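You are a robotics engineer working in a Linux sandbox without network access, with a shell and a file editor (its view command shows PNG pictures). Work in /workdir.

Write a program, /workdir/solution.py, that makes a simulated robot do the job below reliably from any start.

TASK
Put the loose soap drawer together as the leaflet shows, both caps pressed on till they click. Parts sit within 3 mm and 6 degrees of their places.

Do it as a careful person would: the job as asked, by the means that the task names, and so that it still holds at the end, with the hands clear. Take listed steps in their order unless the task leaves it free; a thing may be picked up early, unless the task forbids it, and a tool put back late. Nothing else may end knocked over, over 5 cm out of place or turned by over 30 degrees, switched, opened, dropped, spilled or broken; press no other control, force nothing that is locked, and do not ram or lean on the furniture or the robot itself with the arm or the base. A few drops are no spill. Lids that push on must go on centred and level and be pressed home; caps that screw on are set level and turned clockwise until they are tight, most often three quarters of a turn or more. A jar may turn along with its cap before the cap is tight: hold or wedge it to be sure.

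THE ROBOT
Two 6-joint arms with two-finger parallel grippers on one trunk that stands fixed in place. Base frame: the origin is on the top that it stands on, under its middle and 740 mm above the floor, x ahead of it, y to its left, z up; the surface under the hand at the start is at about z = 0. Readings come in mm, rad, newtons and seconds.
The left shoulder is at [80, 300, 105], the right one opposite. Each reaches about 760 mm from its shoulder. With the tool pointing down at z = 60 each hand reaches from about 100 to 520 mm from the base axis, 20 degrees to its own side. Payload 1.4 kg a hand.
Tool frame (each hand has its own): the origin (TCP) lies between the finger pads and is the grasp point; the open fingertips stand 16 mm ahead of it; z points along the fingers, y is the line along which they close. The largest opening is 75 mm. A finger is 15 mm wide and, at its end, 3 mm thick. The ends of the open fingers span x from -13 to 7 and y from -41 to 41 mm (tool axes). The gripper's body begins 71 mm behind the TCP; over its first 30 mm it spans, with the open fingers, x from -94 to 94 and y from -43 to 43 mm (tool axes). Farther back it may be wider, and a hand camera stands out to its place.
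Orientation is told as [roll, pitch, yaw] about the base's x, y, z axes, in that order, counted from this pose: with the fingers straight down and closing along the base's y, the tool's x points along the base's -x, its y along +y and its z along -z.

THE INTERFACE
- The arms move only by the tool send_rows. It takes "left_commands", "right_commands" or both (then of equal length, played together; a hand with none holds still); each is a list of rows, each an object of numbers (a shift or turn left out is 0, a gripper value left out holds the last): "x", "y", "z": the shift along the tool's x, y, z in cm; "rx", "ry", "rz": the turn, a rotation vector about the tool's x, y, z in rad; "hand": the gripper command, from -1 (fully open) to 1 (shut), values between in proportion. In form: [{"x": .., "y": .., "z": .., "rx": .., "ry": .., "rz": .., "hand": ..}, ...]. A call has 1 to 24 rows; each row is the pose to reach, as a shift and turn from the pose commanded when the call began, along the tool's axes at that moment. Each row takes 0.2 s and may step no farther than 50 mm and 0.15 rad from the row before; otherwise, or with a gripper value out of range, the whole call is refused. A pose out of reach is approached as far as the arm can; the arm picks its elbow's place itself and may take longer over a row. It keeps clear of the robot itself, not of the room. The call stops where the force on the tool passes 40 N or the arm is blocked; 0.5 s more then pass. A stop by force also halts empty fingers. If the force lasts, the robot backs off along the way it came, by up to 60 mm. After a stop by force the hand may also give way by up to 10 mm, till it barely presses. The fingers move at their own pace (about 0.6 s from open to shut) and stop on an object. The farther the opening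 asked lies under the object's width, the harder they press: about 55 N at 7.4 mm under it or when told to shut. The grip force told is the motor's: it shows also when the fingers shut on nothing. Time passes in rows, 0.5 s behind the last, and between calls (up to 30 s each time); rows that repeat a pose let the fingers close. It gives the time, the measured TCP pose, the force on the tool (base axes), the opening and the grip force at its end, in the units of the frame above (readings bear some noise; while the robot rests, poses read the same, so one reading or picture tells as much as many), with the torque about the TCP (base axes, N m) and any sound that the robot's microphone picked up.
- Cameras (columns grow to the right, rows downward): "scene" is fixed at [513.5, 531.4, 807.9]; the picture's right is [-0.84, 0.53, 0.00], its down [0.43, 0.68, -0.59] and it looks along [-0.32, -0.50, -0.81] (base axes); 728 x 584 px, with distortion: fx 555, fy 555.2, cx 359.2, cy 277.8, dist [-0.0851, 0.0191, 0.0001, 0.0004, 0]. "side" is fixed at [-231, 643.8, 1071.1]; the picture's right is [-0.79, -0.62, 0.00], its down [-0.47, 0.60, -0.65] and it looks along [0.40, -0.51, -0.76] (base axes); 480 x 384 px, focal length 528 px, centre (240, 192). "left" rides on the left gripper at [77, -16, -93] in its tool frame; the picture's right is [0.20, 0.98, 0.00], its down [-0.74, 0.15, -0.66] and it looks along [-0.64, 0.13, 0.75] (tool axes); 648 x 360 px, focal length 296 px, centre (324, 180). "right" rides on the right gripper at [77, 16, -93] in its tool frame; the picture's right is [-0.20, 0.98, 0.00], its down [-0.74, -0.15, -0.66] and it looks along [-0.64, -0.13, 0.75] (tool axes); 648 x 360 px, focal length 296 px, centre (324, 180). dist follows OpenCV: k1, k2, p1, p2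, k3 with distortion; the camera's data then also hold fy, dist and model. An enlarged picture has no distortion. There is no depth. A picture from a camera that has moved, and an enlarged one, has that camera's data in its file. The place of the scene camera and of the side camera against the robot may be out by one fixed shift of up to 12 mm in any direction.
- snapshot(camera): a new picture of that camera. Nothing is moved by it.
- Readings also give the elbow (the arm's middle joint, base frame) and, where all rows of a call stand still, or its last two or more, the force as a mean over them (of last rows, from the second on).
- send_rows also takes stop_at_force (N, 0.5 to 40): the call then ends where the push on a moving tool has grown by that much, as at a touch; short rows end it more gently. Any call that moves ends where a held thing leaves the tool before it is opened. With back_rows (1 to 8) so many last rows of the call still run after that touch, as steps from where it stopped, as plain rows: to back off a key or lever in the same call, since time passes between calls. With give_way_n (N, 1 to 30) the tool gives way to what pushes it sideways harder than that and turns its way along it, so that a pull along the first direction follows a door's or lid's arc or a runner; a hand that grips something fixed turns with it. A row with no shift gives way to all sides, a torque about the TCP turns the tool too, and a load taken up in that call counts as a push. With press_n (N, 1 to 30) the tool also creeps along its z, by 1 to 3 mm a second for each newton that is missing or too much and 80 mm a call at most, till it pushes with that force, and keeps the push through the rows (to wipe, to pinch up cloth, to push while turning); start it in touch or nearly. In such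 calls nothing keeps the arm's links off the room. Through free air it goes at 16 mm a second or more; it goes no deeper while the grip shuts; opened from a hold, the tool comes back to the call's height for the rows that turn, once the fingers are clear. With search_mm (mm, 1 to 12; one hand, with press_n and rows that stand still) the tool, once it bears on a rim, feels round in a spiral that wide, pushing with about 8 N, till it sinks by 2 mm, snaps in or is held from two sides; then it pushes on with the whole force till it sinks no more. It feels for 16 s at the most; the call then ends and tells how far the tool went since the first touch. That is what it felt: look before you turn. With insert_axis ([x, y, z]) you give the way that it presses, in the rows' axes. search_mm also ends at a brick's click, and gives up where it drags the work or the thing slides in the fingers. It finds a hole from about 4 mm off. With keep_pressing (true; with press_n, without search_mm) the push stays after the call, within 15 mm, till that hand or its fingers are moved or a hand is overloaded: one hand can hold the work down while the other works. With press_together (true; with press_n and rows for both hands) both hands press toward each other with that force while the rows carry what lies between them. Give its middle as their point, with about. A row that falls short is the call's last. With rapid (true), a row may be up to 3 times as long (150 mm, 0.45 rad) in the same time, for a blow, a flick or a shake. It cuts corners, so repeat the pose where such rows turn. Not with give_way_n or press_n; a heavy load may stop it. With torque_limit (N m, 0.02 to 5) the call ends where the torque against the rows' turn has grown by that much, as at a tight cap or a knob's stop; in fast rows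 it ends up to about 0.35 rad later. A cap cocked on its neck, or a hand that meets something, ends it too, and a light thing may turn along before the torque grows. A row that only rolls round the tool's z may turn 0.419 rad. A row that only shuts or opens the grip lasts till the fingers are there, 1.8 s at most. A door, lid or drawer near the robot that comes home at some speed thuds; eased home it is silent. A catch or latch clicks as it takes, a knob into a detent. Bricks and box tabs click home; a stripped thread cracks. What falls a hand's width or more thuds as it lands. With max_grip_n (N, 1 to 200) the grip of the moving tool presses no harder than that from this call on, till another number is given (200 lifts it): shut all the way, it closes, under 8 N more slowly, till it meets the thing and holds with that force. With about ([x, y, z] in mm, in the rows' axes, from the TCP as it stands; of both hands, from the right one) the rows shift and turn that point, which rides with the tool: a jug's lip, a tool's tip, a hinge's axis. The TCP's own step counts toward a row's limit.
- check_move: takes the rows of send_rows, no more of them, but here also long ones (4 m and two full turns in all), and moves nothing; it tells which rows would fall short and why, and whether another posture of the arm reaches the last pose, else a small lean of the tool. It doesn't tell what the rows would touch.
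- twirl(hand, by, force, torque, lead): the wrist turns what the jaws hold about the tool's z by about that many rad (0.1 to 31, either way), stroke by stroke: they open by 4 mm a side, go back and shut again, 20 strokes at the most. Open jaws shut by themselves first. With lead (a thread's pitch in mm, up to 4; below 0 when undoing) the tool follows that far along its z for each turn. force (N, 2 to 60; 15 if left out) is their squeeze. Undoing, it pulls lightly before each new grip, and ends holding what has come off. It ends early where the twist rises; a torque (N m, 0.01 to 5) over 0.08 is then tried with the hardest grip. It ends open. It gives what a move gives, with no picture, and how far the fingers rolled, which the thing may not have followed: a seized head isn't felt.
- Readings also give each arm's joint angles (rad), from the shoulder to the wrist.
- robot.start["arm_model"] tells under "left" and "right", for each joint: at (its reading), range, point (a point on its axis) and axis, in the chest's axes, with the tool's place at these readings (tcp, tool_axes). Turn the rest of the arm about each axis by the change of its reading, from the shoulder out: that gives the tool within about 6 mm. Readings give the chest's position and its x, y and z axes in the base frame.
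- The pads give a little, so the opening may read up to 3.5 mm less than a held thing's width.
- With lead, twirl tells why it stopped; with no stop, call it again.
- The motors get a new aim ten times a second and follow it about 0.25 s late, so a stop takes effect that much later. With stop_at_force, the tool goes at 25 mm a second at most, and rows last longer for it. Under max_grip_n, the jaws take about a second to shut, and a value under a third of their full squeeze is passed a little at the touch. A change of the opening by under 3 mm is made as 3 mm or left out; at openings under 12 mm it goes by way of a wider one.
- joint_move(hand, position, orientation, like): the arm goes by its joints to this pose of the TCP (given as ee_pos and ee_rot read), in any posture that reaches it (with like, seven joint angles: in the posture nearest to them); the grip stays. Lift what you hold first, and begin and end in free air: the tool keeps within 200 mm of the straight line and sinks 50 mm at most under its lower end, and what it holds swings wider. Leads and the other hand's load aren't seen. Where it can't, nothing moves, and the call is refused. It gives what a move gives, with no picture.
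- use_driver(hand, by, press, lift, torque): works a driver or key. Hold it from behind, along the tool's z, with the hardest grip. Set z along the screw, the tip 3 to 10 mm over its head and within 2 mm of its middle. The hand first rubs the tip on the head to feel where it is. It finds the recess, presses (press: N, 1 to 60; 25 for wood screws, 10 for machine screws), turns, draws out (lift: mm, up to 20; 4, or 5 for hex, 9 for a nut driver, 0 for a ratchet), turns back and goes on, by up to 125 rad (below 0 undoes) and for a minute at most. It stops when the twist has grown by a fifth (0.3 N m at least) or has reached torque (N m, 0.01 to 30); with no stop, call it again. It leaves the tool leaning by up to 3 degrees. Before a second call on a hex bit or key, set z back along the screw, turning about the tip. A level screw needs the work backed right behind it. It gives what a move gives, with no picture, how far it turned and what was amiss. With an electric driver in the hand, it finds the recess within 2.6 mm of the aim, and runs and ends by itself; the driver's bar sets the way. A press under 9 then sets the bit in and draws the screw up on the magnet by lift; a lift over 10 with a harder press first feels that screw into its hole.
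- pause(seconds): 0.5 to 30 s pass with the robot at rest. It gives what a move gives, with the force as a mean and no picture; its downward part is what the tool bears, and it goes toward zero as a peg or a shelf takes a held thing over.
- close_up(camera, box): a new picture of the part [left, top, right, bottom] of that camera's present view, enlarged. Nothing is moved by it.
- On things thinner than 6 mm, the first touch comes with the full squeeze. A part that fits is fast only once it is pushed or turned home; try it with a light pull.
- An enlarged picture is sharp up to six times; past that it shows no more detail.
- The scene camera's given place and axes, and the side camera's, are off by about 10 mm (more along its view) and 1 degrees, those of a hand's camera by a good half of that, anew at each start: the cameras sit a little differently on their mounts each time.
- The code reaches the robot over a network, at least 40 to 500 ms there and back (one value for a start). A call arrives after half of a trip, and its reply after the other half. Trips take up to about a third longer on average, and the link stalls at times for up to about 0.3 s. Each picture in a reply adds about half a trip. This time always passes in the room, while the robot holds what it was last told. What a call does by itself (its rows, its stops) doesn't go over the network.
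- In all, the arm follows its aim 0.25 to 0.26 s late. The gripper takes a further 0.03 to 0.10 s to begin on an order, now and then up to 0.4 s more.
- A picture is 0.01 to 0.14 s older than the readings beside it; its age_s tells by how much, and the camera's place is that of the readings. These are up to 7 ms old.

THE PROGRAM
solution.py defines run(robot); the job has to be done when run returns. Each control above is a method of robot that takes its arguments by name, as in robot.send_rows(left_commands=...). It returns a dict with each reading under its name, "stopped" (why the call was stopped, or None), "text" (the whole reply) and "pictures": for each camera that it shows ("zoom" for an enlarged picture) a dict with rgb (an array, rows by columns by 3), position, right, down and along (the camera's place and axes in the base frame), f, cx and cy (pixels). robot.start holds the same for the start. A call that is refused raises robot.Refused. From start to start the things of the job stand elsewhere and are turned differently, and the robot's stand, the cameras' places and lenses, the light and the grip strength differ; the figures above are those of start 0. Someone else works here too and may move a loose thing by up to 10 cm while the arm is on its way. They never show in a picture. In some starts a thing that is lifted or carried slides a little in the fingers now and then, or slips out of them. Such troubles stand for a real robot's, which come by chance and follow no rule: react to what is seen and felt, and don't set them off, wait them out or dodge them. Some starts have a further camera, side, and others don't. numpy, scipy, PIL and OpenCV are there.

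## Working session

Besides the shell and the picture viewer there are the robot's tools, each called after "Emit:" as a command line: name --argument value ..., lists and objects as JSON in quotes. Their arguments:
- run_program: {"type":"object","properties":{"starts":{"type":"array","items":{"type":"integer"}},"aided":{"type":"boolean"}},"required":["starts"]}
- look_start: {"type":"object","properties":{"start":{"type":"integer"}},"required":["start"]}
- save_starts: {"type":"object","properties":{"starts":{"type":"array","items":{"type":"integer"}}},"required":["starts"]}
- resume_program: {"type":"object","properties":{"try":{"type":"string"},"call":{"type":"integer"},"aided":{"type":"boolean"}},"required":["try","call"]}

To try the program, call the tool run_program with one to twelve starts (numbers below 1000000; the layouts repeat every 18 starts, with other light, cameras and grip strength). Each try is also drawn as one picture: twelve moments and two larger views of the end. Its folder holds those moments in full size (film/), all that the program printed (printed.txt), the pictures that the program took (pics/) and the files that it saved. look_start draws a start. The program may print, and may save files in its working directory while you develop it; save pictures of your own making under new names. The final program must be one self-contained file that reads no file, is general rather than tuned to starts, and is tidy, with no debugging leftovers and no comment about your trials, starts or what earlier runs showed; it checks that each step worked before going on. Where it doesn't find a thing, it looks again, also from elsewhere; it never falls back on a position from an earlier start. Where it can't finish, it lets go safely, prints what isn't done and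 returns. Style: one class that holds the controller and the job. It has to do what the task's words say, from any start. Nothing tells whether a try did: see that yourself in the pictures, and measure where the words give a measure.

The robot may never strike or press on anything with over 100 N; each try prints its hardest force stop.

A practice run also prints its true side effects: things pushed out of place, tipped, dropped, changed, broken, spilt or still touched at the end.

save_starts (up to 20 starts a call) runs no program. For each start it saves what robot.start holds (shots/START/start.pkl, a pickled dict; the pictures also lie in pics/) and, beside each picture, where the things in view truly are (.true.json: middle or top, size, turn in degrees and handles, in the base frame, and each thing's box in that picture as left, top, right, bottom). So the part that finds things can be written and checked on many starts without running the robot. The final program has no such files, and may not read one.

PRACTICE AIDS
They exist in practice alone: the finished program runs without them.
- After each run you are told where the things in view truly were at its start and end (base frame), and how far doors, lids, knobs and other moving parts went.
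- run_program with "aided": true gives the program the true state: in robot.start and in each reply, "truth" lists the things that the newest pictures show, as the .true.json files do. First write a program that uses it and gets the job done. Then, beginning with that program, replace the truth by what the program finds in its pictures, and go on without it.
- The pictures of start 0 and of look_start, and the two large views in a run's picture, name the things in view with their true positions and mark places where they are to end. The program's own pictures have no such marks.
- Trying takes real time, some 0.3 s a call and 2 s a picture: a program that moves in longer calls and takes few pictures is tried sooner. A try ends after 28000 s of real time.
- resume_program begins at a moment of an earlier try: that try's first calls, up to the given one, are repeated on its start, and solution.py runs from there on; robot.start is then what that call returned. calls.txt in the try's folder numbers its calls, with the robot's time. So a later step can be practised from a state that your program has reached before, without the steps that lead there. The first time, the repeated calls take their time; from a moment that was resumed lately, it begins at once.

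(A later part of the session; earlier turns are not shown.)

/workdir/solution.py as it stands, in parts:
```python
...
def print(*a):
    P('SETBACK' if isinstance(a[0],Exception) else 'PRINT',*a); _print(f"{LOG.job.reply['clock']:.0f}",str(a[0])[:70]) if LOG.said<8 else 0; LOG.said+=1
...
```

Emit:
run_program --starts '[260,261,263,266,267,269,278,279,281,284,285,287]'

```text
start 260: the program ran to its end; ended at 911 s after 440 calls; force stops 0; side effects: none; picture: runs/029_start260/film.png
truly, at the start (base frame, mm): long divider middle [409.0, 176.0, 40.0], turned -104.0 degrees; short divider middle [493.0, 263.0, 40.0], turned -104.0 degrees; liquid gate middle [415.0, 282.0, 40.0], turned -104.0 degrees; softener cup middle [320.0, -138.0, 39.0], turned -155.0 degrees; prewash sieve middle [225.0, -255.0, 38.0], turned 121.0 degrees; level float middle [281.0, 322.0, 11.0], turned 56.0 degrees; drawer front panel middle [419.0, -204.0, 47.0], turned -104.0 degrees; siphon cap middle [417.0, 135.0, 22.0], turned -22.0 degrees; release catch middle [286.0, -273.0, 22.0], turned -115.0 degrees; small yellow t-shirt middle [430.0, 523.0, 30.0], its own corners (two of the hem, then the upper outer ends) [[374.0, 520.0, 1.0], [401.0, 578.0, 1.0], [436.0, 620.0, 1.0], [469.0, 495.0, 1.0]], the middle of its top edge [431.0, 575.0, 33.0], 21% lying open; soap drawer middle [383.0, 33.0, 42.0], turned -104.0 degrees; soap drawer parts board middle [373.0, 35.0, 12.0], turned -104.0 degrees; soap drawer leaflet middle [642.0, -13.0, 133.0], turned -106.0 degrees
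truly, at the end (base frame, mm): long divider middle [380.0, 21.0, 44.0], turned -104.0 degrees; short divider middle [352.0, -3.0, 44.0], turned 76.0 degrees; liquid gate middle [440.0, 50.0, 44.0], turned 75.0 degrees; softener cup middle [410.0, -20.0, 43.0], turned -105.0 degrees; prewash sieve middle [318.0, 3.0, 42.0], turned 75.0 degrees; level float middle [363.0, 71.0, 27.0], turned 16.0 degrees; drawer front panel middle [288.0, 57.0, 49.0], turned -104.0 degrees; siphon cap middle [434.0, -26.0, 49.0], turned 80.0 degrees; release catch middle [464.0, 45.0, 60.0], turned -73.0 degrees; small yellow t-shirt middle [430.0, 523.0, 30.0], its own corners (two of the hem, then the upper outer ends) [[374.0, 520.0, 1.0], [401.0, 578.0, 1.0], [436.0, 620.0, 1.0], [469.0, 495.0, 1.0]], the middle of its top edge [431.0, 575.0, 33.0], 21% lying open; soap drawer middle [384.0, 33.0, 42.0], turned -104.0 degrees; hand towel middle [-8.0, -475.0, 433.0], its own corners [[-126.0, -449.0, 305.0], [103.0, -515.0, 307.0], [107.0, -492.0, 315.0], [-120.0, -439.0, 316.0]], 6% lying open; soap drawer parts board middle [373.0, 35.0, 12.0], turned -104.0 degrees
911 The soap drawer is put together.
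seated 9 cpu 92

start 261: the program ran to its end; ended at 734 s after 458 calls; force stops 0; side effects: none; picture: runs/029_start261/film.png
truly, at the start (base frame, mm): long divider middle [423.0, 192.0, 40.0], turned -101.0 degrees; short divider middle [502.0, 284.0, 40.0], turned -101.0 degrees; liquid gate middle [423.0, 299.0, 40.0], turned -101.0 degrees; softener cup middle [313.0, -104.0, 39.0], turned 177.0 degrees; prewash sieve middle [286.0, -209.0, 38.0], turned -101.0 degrees; level float middle [309.0, 398.0, 11.0], turned -103.0 degrees; drawer front panel middle [457.0, -186.0, 47.0], turned -101.0 degrees; siphon cap middle [386.0, -92.0, 22.0], turned -34.0 degrees; release catch middle [353.0, -319.0, 9.0], turned -5.0 degrees; small yellow t-shirt middle [423.0, 540.0, 30.0], its own corners (two of the hem, then the upper outer ends) [[367.0, 534.0, 1.0], [391.0, 593.0, 1.0], [423.0, 637.0, 1.0], [464.0, 514.0, 1.0]], the middle of its top edge [421.0, 592.0, 33.0], 21% lying open; soap drawer middle [406.0, 48.0, 42.0], turned -101.0 degrees; soap drawer parts board middle [396.0, 49.0, 12.0], turned -101.0 degrees; soap drawer leaflet middle [654.0, 6.0, 133.0], turned -100.0 degrees
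truly, at the end (base frame, mm): long divider middle [403.0, 35.0, 44.0], turned -101.0 degrees; short divider middle [376.0, 9.0, 44.0], turned 79.0 degrees; liquid gate middle [460.0, 68.0, 44.0], turned 79.0 degrees; softener cup middle [433.0, -5.0, 43.0], turned -101.0 degrees; prewash sieve middle [342.0, 14.0, 42.0], turned -100.0 degrees; level float middle [382.0, 85.0, 27.0], turned -110.0 degrees; drawer front panel middle [309.0, 66.0, 49.0], turned -101.0 degrees; siphon cap middle [458.0, -9.0, 49.0], turned 6.0 degrees; release catch middle [485.0, 65.0, 60.0], turned 91.0 degrees; hand towel middle [47.0, -483.0, 433.0], its own corners [[-73.0, -464.0, 305.0], [160.0, -516.0, 307.0], [162.0, -493.0, 315.0], [-68.0, -454.0, 316.0]], 6% lying open; small yellow t-shirt middle [423.0, 540.0, 30.0], its own corners (two of the hem, then the upper outer ends) [[367.0, 534.0, 1.0], [391.0, 593.0, 1.0], [423.0, 637.0, 1.0], [464.0, 514.0, 1.0]], the middle of its top edge [421.0, 592.0, 33.0], 21% lying open; soap drawer middle [406.0, 47.0, 42.0], turned -101.0 degrees; soap drawer parts board middle [396.0, 49.0, 12.0], turned -101.0 degrees
734 The soap drawer is put together.
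seated 9 cpu 92

start 263: the program ran to its end; ended at 928 s after 454 calls; force stops 0; side effects: none; picture: runs/029_start263/film.png
truly, at the start (base frame, mm): long divider middle [376.0, 220.0, 40.0], turned -99.0 degrees; short divider middle [451.0, 314.0, 40.0], turned -99.0 degrees; liquid gate middle [372.0, 326.0, 40.0], turned -99.0 degrees; softener cup middle [301.0, -73.0, 39.0], turned -99.0 degrees; prewash sieve middle [276.0, -162.0, 38.0], turned -40.0 degrees; level float middle [237.0, 307.0, 11.0], turned -25.0 degrees; drawer front panel middle [424.0, -157.0, 47.0], turned -99.0 degrees; siphon cap middle [378.0, -105.0, 22.0], turned -19.0 degrees; release catch middle [366.0, -283.0, 9.0], turned 170.0 degrees; soap drawer middle [364.0, 75.0, 42.0], turned -99.0 degrees; soap drawer parts board middle [354.0, 76.0, 12.0], turned -99.0 degrees; small yellow t-shirt middle [363.0, 567.0, 30.0], its own corners (two of the hem, then the upper outer ends) [[307.0, 559.0, 1.0], [329.0, 619.0, 1.0], [359.0, 665.0, 1.0], [404.0, 543.0, 1.0]], the middle of its top edge [359.0, 620.0, 33.0], 21% lying open; soap drawer leaflet middle [604.0, 10.0, 133.0], turned -97.0 degrees
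truly, at the end (base frame, mm): long divider middle [363.0, 63.0, 44.0], turned -99.0 degrees; short divider middle [337.0, 36.0, 44.0], turned 81.0 degrees; liquid gate middle [419.0, 98.0, 44.0], turned 81.0 degrees; softener cup middle [395.0, 26.0, 43.0], turned -99.0 degrees; prewash sieve middle [300.0, 39.0, 42.0], turned -99.0 degrees; level float middle [340.0, 111.0, 27.0], turned -5.0 degrees; drawer front panel middle [268.0, 90.0, 49.0], turned -99.0 degrees; siphon cap middle [420.0, 23.0, 49.0], turned 86.0 degrees; release catch middle [444.0, 95.0, 60.0], turned 66.0 degrees; soap drawer middle [365.0, 75.0, 42.0], turned -99.0 degrees; soap drawer parts board middle [354.0, 76.0, 12.0], turned -99.0 degrees; hand towel middle [25.0, -469.0, 433.0], its own corners [[-95.0, -454.0, 305.0], [140.0, -498.0, 307.0], [141.0, -474.0, 315.0], [-90.0, -444.0, 316.0]], 6% lying open; small yellow t-shirt middle [363.0, 567.0, 30.0], its own corners (two of the hem, then the upper outer ends) [[307.0, 559.0, 1.0], [329.0, 619.0, 1.0], [359.0, 665.0, 1.0], [404.0, 543.0, 1.0]], the middle of its top edge [359.0, 620.0, 33.0], 21% lying open
927 The soap drawer is put together.
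seated 9 cpu 121

start 266: the program ran to its end; ended at 870 s after 487 calls; force stops 0; side effects: none; picture: runs/029_start266/film.png
truly, at the start (base frame, mm): long divider middle [403.0, 131.0, 33.0], turned 91.0 degrees; short divider middle [417.0, 285.0, 40.0], turned -88.0 degrees; liquid gate middle [337.0, 282.0, 40.0], turned -88.0 degrees; softener cup middle [290.0, -135.0, 39.0], turned -33.0 degrees; prewash sieve middle [298.0, -264.0, 38.0], turned -97.0 degrees; level float middle [183.0, 215.0, 11.0], turned 33.0 degrees; drawer front panel middle [508.0, -234.0, 47.0], turned -88.0 degrees; siphon cap middle [472.0, -80.0, 21.0], turned -173.0 degrees; release catch middle [372.0, -238.0, 22.0], turned -67.0 degrees; small yellow t-shirt middle [285.0, 518.0, 30.0], its own corners (two of the hem, then the upper outer ends) [[231.0, 499.0, 1.0], [241.0, 562.0, 1.0], [263.0, 612.0, 1.0], [330.0, 501.0, 1.0]], the middle of its top edge [271.0, 568.0, 33.0], 21% lying open; soap drawer middle [376.0, 33.0, 42.0], turned -88.0 degrees; soap drawer parts board middle [366.0, 33.0, 12.0], turned -88.0 degrees; soap drawer leaflet middle [626.0, 42.0, 133.0], turned -88.0 degrees
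truly, at the end (base frame, mm): long divider middle [376.0, 21.0, 44.0], turned -88.0 degrees; short divider middle [355.0, -11.0, 44.0], turned -88.0 degrees; liquid gate middle [425.0, 66.0, 44.0], turned -88.0 degrees; softener cup middle [416.0, -11.0, 43.0], turned -88.0 degrees; prewash sieve middle [320.0, -11.0, 42.0], turned -88.0 degrees; level float middle [345.0, 65.0, 27.0], turned -50.0 degrees; drawer front panel middle [278.0, 29.0, 49.0], turned -88.0 degrees; siphon cap middle [441.0, -11.0, 49.0], turned -90.0 degrees; release catch middle [450.0, 67.0, 60.0], turned -12.0 degrees; small yellow t-shirt middle [285.0, 518.0, 30.0], its own corners (two of the hem, then the upper outer ends) [[231.0, 499.0, 1.0], [241.0, 562.0, 1.0], [263.0, 612.0, 1.0], [330.0, 501.0, 1.0]], the middle of its top edge [271.0, 568.0, 33.0], 21% lying open; hand towel middle [142.0, -563.0, 433.0], its own corners [[22.0, -571.0, 305.0], [260.0, -570.0, 307.0], [257.0, -547.0, 315.0], [24.0, -560.0, 316.0]], 6% lying open; soap drawer middle [376.0, 33.0, 42.0], turned -88.0 degrees; soap drawer parts board middle [366.0, 33.0, 12.0], turned -88.0 degrees
115 there is no way to bring the long divider to its seat
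115 there is no way to bring the long divider to its seat
115 there is no way to bring the long divider to its seat
681 the level float has slipped from the left hand
870 The soap drawer is put together.
seated 9 cpu 118

start 267: the program ran to its end; ended at 790 s after 436 calls; force stops 0; side effects: none; picture: runs/029_start267/film.png
truly, at the start (base frame, mm): long divider middle [425.0, 186.0, 21.0], turned 71.0 degrees; short divider middle [441.0, 326.0, 40.0], turned -97.0 degrees; liquid gate middle [361.0, 336.0, 40.0], turned -97.0 degrees; softener cup middle [357.0, -107.0, 39.0], turned -18.0 degrees; prewash sieve middle [227.0, -229.0, 38.0], turned -4.0 degrees; level float middle [259.0, 315.0, 23.0], turned 53.0 degrees; drawer front panel middle [427.0, -146.0, 47.0], turned -97.0 degrees; siphon cap middle [276.0, -111.0, 21.0], turned 140.0 degrees; release catch middle [326.0, -211.0, 22.0], turned -30.0 degrees; soap drawer middle [361.0, 84.0, 42.0], turned -97.0 degrees; soap drawer parts board middle [351.0, 85.0, 12.0], turned -97.0 degrees; small yellow t-shirt middle [346.0, 577.0, 30.0], its own corners (two of the hem, then the upper outer ends) [[290.0, 567.0, 1.0], [310.0, 628.0, 1.0], [339.0, 674.0, 1.0], [388.0, 554.0, 1.0]], the middle of its top edge [340.0, 629.0, 33.0], 21% lying open; soap drawer leaflet middle [621.0, 59.0, 133.0], turned -96.0 degrees; shower head parts board middle [609.0, 341.0, -198.0], turned -97.0 degrees
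truly, at the end (base frame, mm): long divider middle [358.0, 73.0, 44.0], turned -97.0 degrees; short divider middle [333.0, 45.0, 44.0], turned 83.0 degrees; liquid gate middle [414.0, 109.0, 44.0], turned 83.0 degrees; softener cup middle [392.0, 35.0, 43.0], turned -97.0 degrees; prewash sieve middle [298.0, 47.0, 42.0], turned -97.0 degrees; level float middle [334.0, 120.0, 27.0], turned 46.0 degrees; drawer front panel middle [262.0, 96.0, 49.0], turned -97.0 degrees; siphon cap middle [417.0, 31.0, 49.0], turned 21.0 degrees; release catch middle [438.0, 107.0, 60.0], turned 25.0 degrees; hand towel middle [37.0, -469.0, 433.0], its own corners [[-83.0, -458.0, 305.0], [152.0, -494.0, 307.0], [153.0, -471.0, 315.0], [-79.0, -447.0, 316.0]], 6% lying open; soap drawer middle [360.0, 84.0, 42.0], turned -97.0 degrees; soap drawer parts board middle [351.0, 85.0, 12.0], turned -97.0 degrees; small yellow t-shirt middle [346.0, 577.0, 30.0], its own corners (two of the hem, then the upper outer ends) [[290.0, 567.0, 1.0], [310.0, 628.0, 1.0], [339.0, 674.0, 1.0], [388.0, 554.0, 1.0]], the middle of its top edge [340.0, 629.0, 33.0], 21% lying open; soap drawer leaflet middle [621.0, 59.0, 133.0], turned -96.0 degrees
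790 The soap drawer is put together.
seated 9 cpu 98

start 269: the program ran to its end; ended at 840 s after 458 calls; force stops 0; side effects: none; picture: runs/029_start269/film.png
truly, at the start (base frame, mm): long divider middle [405.0, 190.0, 40.0], turned -101.0 degrees; short divider middle [484.0, 281.0, 40.0], turned -101.0 degrees; liquid gate middle [406.0, 297.0, 40.0], turned -101.0 degrees; softener cup middle [319.0, -99.0, 39.0], turned -101.0 degrees; prewash sieve middle [244.0, -276.0, 35.0], turned 56.0 degrees; level float middle [350.0, 375.0, 23.0], turned -43.0 degrees; drawer front panel middle [434.0, -276.0, 47.0], turned 50.0 degrees; siphon cap middle [256.0, -148.0, 22.0], turned -41.0 degrees; release catch middle [323.0, -271.0, 22.0], turned 15.0 degrees; small yellow t-shirt middle [406.0, 538.0, 30.0], its own corners (two of the hem, then the upper outer ends) [[350.0, 532.0, 1.0], [374.0, 591.0, 1.0], [406.0, 635.0, 1.0], [447.0, 512.0, 1.0]], the middle of its top edge [404.0, 590.0, 33.0], 21% lying open; soap drawer middle [388.0, 45.0, 42.0], turned -101.0 degrees; soap drawer parts board middle [378.0, 47.0, 12.0], turned -101.0 degrees; soap drawer leaflet middle [662.0, 105.0, 133.0], turned -103.0 degrees
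truly, at the end (base frame, mm): long divider middle [386.0, 34.0, 44.0], turned -101.0 degrees; short divider middle [358.0, 7.0, 44.0], turned 79.0 degrees; liquid gate middle [443.0, 66.0, 44.0], turned 79.0 degrees; softener cup middle [416.0, -5.0, 43.0], turned -102.0 degrees; prewash sieve middle [324.0, 14.0, 42.0], turned -101.0 degrees; level float middle [365.0, 82.0, 27.0], turned 13.0 degrees; drawer front panel middle [291.0, 64.0, 49.0], turned -101.0 degrees; siphon cap middle [441.0, -11.0, 49.0], turned 65.0 degrees; release catch middle [468.0, 63.0, 60.0], turned 73.0 degrees; small yellow t-shirt middle [406.0, 538.0, 30.0], its own corners (two of the hem, then the upper outer ends) [[350.0, 532.0, 1.0], [374.0, 591.0, 1.0], [406.0, 635.0, 1.0], [447.0, 512.0, 1.0]], the middle of its top edge [404.0, 590.0, 33.0], 21% lying open; hand towel middle [28.0, -485.0, 433.0], its own corners [[-92.0, -465.0, 305.0], [141.0, -517.0, 307.0], [143.0, -494.0, 315.0], [-87.0, -455.0, 316.0]], 6% lying open; soap drawer middle [388.0, 45.0, 42.0], turned -101.0 degrees; soap drawer parts board middle [378.0, 47.0, 12.0], turned -101.0 degrees
101 the long divider has slipped from the left hand
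840 The soap drawer is put together.
seated 9 cpu 96

start 278: the program ran to its end; ended at 750 s after 455 calls; force stops 0; side effects: none; picture: runs/029_start278/film.png
truly, at the start (base frame, mm): long divider middle [409.0, 176.0, 40.0], turned -104.0 degrees; short divider middle [493.0, 263.0, 40.0], turned -104.0 degrees; liquid gate middle [415.0, 282.0, 40.0], turned -104.0 degrees; softener cup middle [320.0, -138.0, 39.0], turned -155.0 degrees; prewash sieve middle [225.0, -255.0, 38.0], turned 121.0 degrees; level float middle [281.0, 322.0, 11.0], turned 56.0 degrees; drawer front panel middle [419.0, -204.0, 47.0], turned -104.0 degrees; siphon cap middle [417.0, 135.0, 22.0], turned -22.0 degrees; release catch middle [286.0, -273.0, 22.0], turned -115.0 degrees; small yellow t-shirt middle [430.0, 523.0, 30.0], its own corners (two of the hem, then the upper outer ends) [[374.0, 520.0, 1.0], [401.0, 578.0, 1.0], [436.0, 620.0, 1.0], [469.0, 495.0, 1.0]], the middle of its top edge [431.0, 575.0, 33.0], 21% lying open; soap drawer middle [383.0, 33.0, 42.0], turned -104.0 degrees; soap drawer parts board middle [373.0, 35.0, 12.0], turned -104.0 degrees; soap drawer leaflet middle [642.0, -13.0, 133.0], turned -106.0 degrees
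truly, at the end (base frame, mm): long divider middle [381.0, 21.0, 44.0], turned -104.0 degrees; short divider middle [351.0, -4.0, 44.0], turned 75.0 degrees; liquid gate middle [440.0, 50.0, 44.0], turned 76.0 degrees; softener cup middle [408.0, -19.0, 43.0], turned -104.0 degrees; prewash sieve middle [319.0, 5.0, 42.0], turned 76.0 degrees; level float middle [362.0, 71.0, 27.0], turned 75.0 degrees; drawer front panel middle [288.0, 57.0, 49.0], turned -104.0 degrees; siphon cap middle [432.0, -25.0, 49.0], turned 80.0 degrees; release catch middle [464.0, 45.0, 60.0], turned -31.0 degrees; small yellow t-shirt middle [430.0, 523.0, 30.0], its own corners (two of the hem, then the upper outer ends) [[374.0, 520.0, 1.0], [401.0, 578.0, 1.0], [436.0, 620.0, 1.0], [469.0, 495.0, 1.0]], the middle of its top edge [431.0, 575.0, 33.0], 21% lying open; soap drawer middle [383.0, 33.0, 42.0], turned -104.0 degrees; hand towel middle [-8.0, -475.0, 433.0], its own corners [[-126.0, -449.0, 305.0], [103.0, -515.0, 307.0], [107.0, -492.0, 315.0], [-120.0, -439.0, 316.0]], 6% lying open; soap drawer parts board middle [373.0, 35.0, 12.0], turned -104.0 degrees
524 the release catch is not seen where it should be
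750 The soap drawer is put together.
seated 9 cpu 102

start 279: the program ran to its end; ended at 868 s after 434 calls; force stops 0; side effects: none; picture: runs/029_start279/film.png
truly, at the start (base frame, mm): long divider middle [423.0, 192.0, 40.0], turned -101.0 degrees; short divider middle [502.0, 284.0, 40.0], turned -101.0 degrees; liquid gate middle [423.0, 299.0, 40.0], turned -101.0 degrees; softener cup middle [313.0, -104.0, 39.0], turned 177.0 degrees; prewash sieve middle [286.0, -209.0, 38.0], turned -101.0 degrees; level float middle [309.0, 398.0, 11.0], turned -103.0 degrees; drawer front panel middle [457.0, -186.0, 47.0], turned -101.0 degrees; siphon cap middle [386.0, -92.0, 22.0], turned -34.0 degrees; release catch middle [353.0, -319.0, 9.0], turned -5.0 degrees; small yellow t-shirt middle [423.0, 540.0, 30.0], its own corners (two of the hem, then the upper outer ends) [[367.0, 534.0, 1.0], [391.0, 593.0, 1.0], [423.0, 637.0, 1.0], [464.0, 514.0, 1.0]], the middle of its top edge [421.0, 592.0, 33.0], 21% lying open; soap drawer middle [406.0, 48.0, 42.0], turned -101.0 degrees; soap drawer parts board middle [396.0, 49.0, 12.0], turned -101.0 degrees; soap drawer leaflet middle [654.0, 6.0, 133.0], turned -100.0 degrees; shower head body middle [664.0, 289.0, -169.0], turned -101.0 degrees; shower head parts board middle [670.0, 287.0, -198.0], turned -101.0 degrees
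truly, at the end (base frame, mm): long divider middle [404.0, 35.0, 44.0], turned -101.0 degrees; short divider middle [376.0, 9.0, 44.0], turned 79.0 degrees; liquid gate middle [461.0, 67.0, 44.0], turned 79.0 degrees; softener cup middle [436.0, -4.0, 43.0], turned -101.0 degrees; prewash sieve middle [343.0, 15.0, 42.0], turned -101.0 degrees; level float middle [383.0, 84.0, 27.0], turned -83.0 degrees; drawer front panel middle [309.0, 66.0, 49.0], turned -101.0 degrees; siphon cap middle [460.0, -9.0, 49.0], turned -1.0 degrees; release catch middle [486.0, 64.0, 60.0], turned -88.0 degrees; hand towel middle [47.0, -483.0, 433.0], its own corners [[-73.0, -464.0, 305.0], [160.0, -516.0, 307.0], [162.0, -493.0, 315.0], [-68.0, -454.0, 316.0]], 6% lying open; small yellow t-shirt middle [423.0, 540.0, 30.0], its own corners (two of the hem, then the upper outer ends) [[367.0, 534.0, 1.0], [391.0, 593.0, 1.0], [423.0, 637.0, 1.0], [464.0, 514.0, 1.0]], the middle of its top edge [421.0, 592.0, 33.0], 21% lying open; soap drawer middle [406.0, 47.0, 42.0], turned -101.0 degrees; soap drawer parts board middle [396.0, 49.0, 12.0], turned -101.0 degrees
867 The soap drawer is put together.
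seated 9 cpu 92

start 281: the program ran to its end; ended at 1027 s after 487 calls; force stops 0; side effects: none; picture: runs/029_start281/film.png
truly, at the start (base frame, mm): long divider middle [376.0, 220.0, 40.0], turned -99.0 degrees; short divider middle [451.0, 314.0, 40.0], turned -99.0 degrees; liquid gate middle [372.0, 326.0, 40.0], turned -99.0 degrees; softener cup middle [301.0, -73.0, 39.0], turned -99.0 degrees; prewash sieve middle [276.0, -162.0, 38.0], turned -40.0 degrees; level float middle [237.0, 307.0, 11.0], turned -25.0 degrees; drawer front panel middle [424.0, -157.0, 47.0], turned -99.0 degrees; siphon cap middle [378.0, -105.0, 22.0], turned -19.0 degrees; release catch middle [366.0, -283.0, 9.0], turned 170.0 degrees; soap drawer middle [364.0, 75.0, 42.0], turned -99.0 degrees; soap drawer parts board middle [354.0, 76.0, 12.0], turned -99.0 degrees; small yellow t-shirt middle [363.0, 567.0, 30.0], its own corners (two of the hem, then the upper outer ends) [[307.0, 559.0, 1.0], [329.0, 619.0, 1.0], [359.0, 665.0, 1.0], [404.0, 543.0, 1.0]], the middle of its top edge [359.0, 620.0, 33.0], 21% lying open; soap drawer leaflet middle [604.0, 10.0, 133.0], turned -97.0 degrees
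truly, at the end (base frame, mm): long divider middle [363.0, 62.0, 44.0], turned -98.0 degrees; short divider middle [336.0, 35.0, 44.0], turned 82.0 degrees; liquid gate middle [418.0, 98.0, 44.0], turned 82.0 degrees; softener cup middle [395.0, 25.0, 43.0], turned -99.0 degrees; prewash sieve middle [300.0, 40.0, 42.0], turned -98.0 degrees; level float middle [340.0, 110.0, 27.0], turned -42.0 degrees; drawer front panel middle [267.0, 88.0, 49.0], turned -98.0 degrees; siphon cap middle [420.0, 22.0, 49.0], turned 84.0 degrees; release catch middle [443.0, 95.0, 60.0], turned 49.0 degrees; soap drawer middle [365.0, 74.0, 42.0], turned -98.0 degrees; soap drawer parts board middle [354.0, 76.0, 12.0], turned -99.0 degrees; hand towel middle [25.0, -469.0, 433.0], its own corners [[-95.0, -454.0, 305.0], [140.0, -498.0, 307.0], [141.0, -474.0, 315.0], [-90.0, -444.0, 316.0]], 6% lying open; small yellow t-shirt middle [363.0, 567.0, 30.0], its own corners (two of the hem, then the upper outer ends) [[307.0, 559.0, 1.0], [329.0, 619.0, 1.0], [359.0, 665.0, 1.0], [404.0, 543.0, 1.0]], the middle of its top edge [359.0, 620.0, 33.0], 21% lying open
1026 The soap drawer is put together.
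seated 9 cpu 125

start 284: the program ran to its end; ended at 791 s after 454 calls; force stops 0; side effects: none; picture: runs/029_start284/film.png
truly, at the start (base frame, mm): long divider middle [403.0, 131.0, 33.0], turned 91.0 degrees; short divider middle [417.0, 285.0, 40.0], turned -88.0 degrees; liquid gate middle [337.0, 282.0, 40.0], turned -88.0 degrees; softener cup middle [290.0, -135.0, 39.0], turned -33.0 degrees; prewash sieve middle [298.0, -264.0, 38.0], turned -97.0 degrees; level float middle [183.0, 215.0, 11.0], turned 33.0 degrees; drawer front panel middle [508.0, -234.0, 47.0], turned -88.0 degrees; siphon cap middle [472.0, -80.0, 21.0], turned -173.0 degrees; release catch middle [372.0, -238.0, 22.0], turned -67.0 degrees; small yellow t-shirt middle [285.0, 518.0, 30.0], its own corners (two of the hem, then the upper outer ends) [[231.0, 499.0, 1.0], [241.0, 562.0, 1.0], [263.0, 612.0, 1.0], [330.0, 501.0, 1.0]], the middle of its top edge [271.0, 568.0, 33.0], 21% lying open; soap drawer middle [376.0, 33.0, 42.0], turned -88.0 degrees; soap drawer parts board middle [366.0, 33.0, 12.0], turned -88.0 degrees; soap drawer leaflet middle [626.0, 42.0, 133.0], turned -88.0 degrees
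truly, at the end (base frame, mm): long divider middle [376.0, 21.0, 44.0], turned -88.0 degrees; short divider middle [356.0, -11.0, 44.0], turned -88.0 degrees; liquid gate middle [425.0, 66.0, 44.0], turned -88.0 degrees; softener cup middle [415.0, -9.0, 43.0], turned -89.0 degrees; prewash sieve middle [321.0, -13.0, 42.0], turned -88.0 degrees; level float middle [346.0, 64.0, 27.0], turned 141.0 degrees; drawer front panel middle [278.0, 29.0, 49.0], turned -88.0 degrees; siphon cap middle [440.0, -8.0, 49.0], turned -77.0 degrees; release catch middle [450.0, 68.0, 60.0], turned -10.0 degrees; small yellow t-shirt middle [285.0, 518.0, 30.0], its own corners (two of the hem, then the upper outer ends) [[231.0, 499.0, 1.0], [241.0, 562.0, 1.0], [263.0, 612.0, 1.0], [330.0, 501.0, 1.0]], the middle of its top edge [271.0, 568.0, 33.0], 21% lying open; soap drawer middle [376.0, 33.0, 42.0], turned -88.0 degrees; soap drawer parts board middle [366.0, 33.0, 12.0], turned -88.0 degrees
791 The soap drawer is put together.
seated 9 cpu 120

start 285: the program ran to its end; ended at 815 s after 471 calls; force stops 0; side effects: none; picture: runs/029_start285/film.png
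truly, at the start (base frame, mm): long divider middle [425.0, 186.0, 21.0], turned 71.0 degrees; short divider middle [441.0, 326.0, 40.0], turned -97.0 degrees; liquid gate middle [361.0, 336.0, 40.0], turned -97.0 degrees; softener cup middle [357.0, -107.0, 39.0], turned -18.0 degrees; prewash sieve middle [227.0, -229.0, 38.0], turned -4.0 degrees; level float middle [259.0, 315.0, 23.0], turned 53.0 degrees; drawer front panel middle [427.0, -146.0, 47.0], turned -97.0 degrees; siphon cap middle [276.0, -111.0, 21.0], turned 140.0 degrees; release catch middle [326.0, -211.0, 22.0], turned -30.0 degrees; soap drawer middle [361.0, 84.0, 42.0], turned -97.0 degrees; soap drawer parts board middle [351.0, 85.0, 12.0], turned -97.0 degrees; small yellow t-shirt middle [346.0, 577.0, 30.0], its own corners (two of the hem, then the upper outer ends) [[290.0, 567.0, 1.0], [310.0, 628.0, 1.0], [339.0, 674.0, 1.0], [388.0, 554.0, 1.0]], the middle of its top edge [340.0, 629.0, 33.0], 21% lying open; soap drawer leaflet middle [621.0, 59.0, 133.0], turned -96.0 degrees
truly, at the end (base frame, mm): long divider middle [360.0, 72.0, 44.0], turned -97.0 degrees; short divider middle [334.0, 44.0, 44.0], turned 82.0 degrees; liquid gate middle [414.0, 109.0, 44.0], turned 83.0 degrees; softener cup middle [392.0, 34.0, 43.0], turned -97.0 degrees; prewash sieve middle [299.0, 48.0, 42.0], turned -97.0 degrees; level float middle [335.0, 120.0, 27.0], turned 38.0 degrees; drawer front panel middle [263.0, 97.0, 49.0], turned -97.0 degrees; siphon cap middle [417.0, 31.0, 49.0], turned 39.0 degrees; release catch middle [439.0, 107.0, 60.0], turned 19.0 degrees; soap drawer middle [361.0, 84.0, 42.0], turned -97.0 degrees; soap drawer parts board middle [351.0, 85.0,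 12.0], turned -97.0 degrees; small yellow t-shirt middle [346.0, 577.0, 30.0], its own corners (two of the hem, then the upper outer ends) [[290.0, 567.0, 1.0], [310.0, 628.0, 1.0], [339.0, 674.0, 1.0], [388.0, 554.0, 1.0]], the middle of its top edge [340.0, 629.0, 33.0], 21% lying open; soap drawer leaflet middle [621.0, 59.0, 133.0], turned -96.0 degrees
121 the long divider has slipped from the left hand
162 the long divider has slipped from the right hand
815 The soap drawer is put together.
seated 9 cpu 99

start 287: the program ran to its end; ended at 825 s after 450 calls; force stops 0; side effects: none; picture: runs/029_start287/film.png
truly, at the start (base frame, mm): long divider middle [405.0, 190.0, 40.0], turned -101.0 degrees; short divider middle [484.0, 281.0, 40.0], turned -101.0 degrees; liquid gate middle [406.0, 297.0, 40.0], turned -101.0 degrees; softener cup middle [319.0, -99.0, 39.0], turned -101.0 degrees; prewash sieve middle [244.0, -276.0, 35.0], turned 56.0 degrees; level float middle [350.0, 375.0, 23.0], turned -43.0 degrees; drawer front panel middle [434.0, -276.0, 47.0], turned 50.0 degrees; siphon cap middle [256.0, -148.0, 22.0], turned -41.0 degrees; release catch middle [323.0, -271.0, 22.0], turned 15.0 degrees; small yellow t-shirt middle [406.0, 538.0, 30.0], its own corners (two of the hem, then the upper outer ends) [[350.0, 532.0, 1.0], [374.0, 591.0, 1.0], [406.0, 635.0, 1.0], [447.0, 512.0, 1.0]], the middle of its top edge [404.0, 590.0, 33.0], 21% lying open; soap drawer middle [388.0, 45.0, 42.0], turned -101.0 degrees; soap drawer parts board middle [378.0, 47.0, 12.0], turned -101.0 degrees; soap drawer leaflet middle [662.0, 105.0, 133.0], turned -103.0 degrees
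truly, at the end (base frame, mm): long divider middle [386.0, 33.0, 44.0], turned -101.0 degrees; short divider middle [358.0, 7.0, 44.0], turned 79.0 degrees; liquid gate middle [443.0, 66.0, 44.0], turned 79.0 degrees; softener cup middle [417.0, -5.0, 43.0], turned -101.0 degrees; prewash sieve middle [325.0, 14.0, 42.0], turned -101.0 degrees; level float middle [365.0, 82.0, 27.0], turned 25.0 degrees; drawer front panel middle [291.0, 65.0, 49.0], turned -101.0 degrees; siphon cap middle [441.0, -10.0, 49.0], turned 70.0 degrees; release catch middle [468.0, 62.0, 60.0], turned 66.0 degrees; hand towel middle [28.0, -485.0, 433.0], its own corners [[-92.0, -465.0, 305.0], [141.0, -517.0, 307.0], [143.0, -494.0, 315.0], [-87.0, -455.0, 316.0]], 6% lying open; small yellow t-shirt middle [406.0, 538.0, 30.0], its own corners (two of the hem, then the upper outer ends) [[350.0, 532.0, 1.0], [374.0, 591.0, 1.0], [406.0, 635.0, 1.0], [447.0, 512.0, 1.0]], the middle of its top edge [404.0, 590.0, 33.0], 21% lying open; soap drawer middle [388.0, 45.0, 42.0], turned -101.0 degrees; soap drawer parts board middle [378.0, 47.0, 12.0], turned -101.0 degrees
825 The soap drawer is put together.
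seated 9 cpu 93
```

```bash
cd /workdir && cat dev/build.sh && dev/build.sh && wc solution.py && python -c "import solution; print('ok')" && grep -n -i "open(\|imwrite\|pickle\|debug\|start [0-9]\|trial\|TODO" solution.py | head -20; grep -n "print(" solution.py | head -40
```

```text
#!/bin/bash
# usage: build.sh tail.py  -> solution.py = src/*.py + tail
cd /workdir; python - "$@" <<'PY'
import sys,glob
out=''
for f in sorted(glob.glob('src/*.py')):
    t=open(f).read().strip('\n')
    out+=('' if not out else '\n\n' if t.startswith('    ') else '\n\n\n')+t
out+='\n'
if len(sys.argv)>1: out+='\n\n'+open(sys.argv[1]).read()
open('solution.py','w').write(out); compile(out,'solution.py','exec')
open('dev/lib.py','w').write(out)
PY
  2344  15696 127350 solution.py
ok
2293:            print(setback)
2297:            print(setback)
2340:        print(f"Not done: {undone}" if undone else "The soap drawer is put together.")
```

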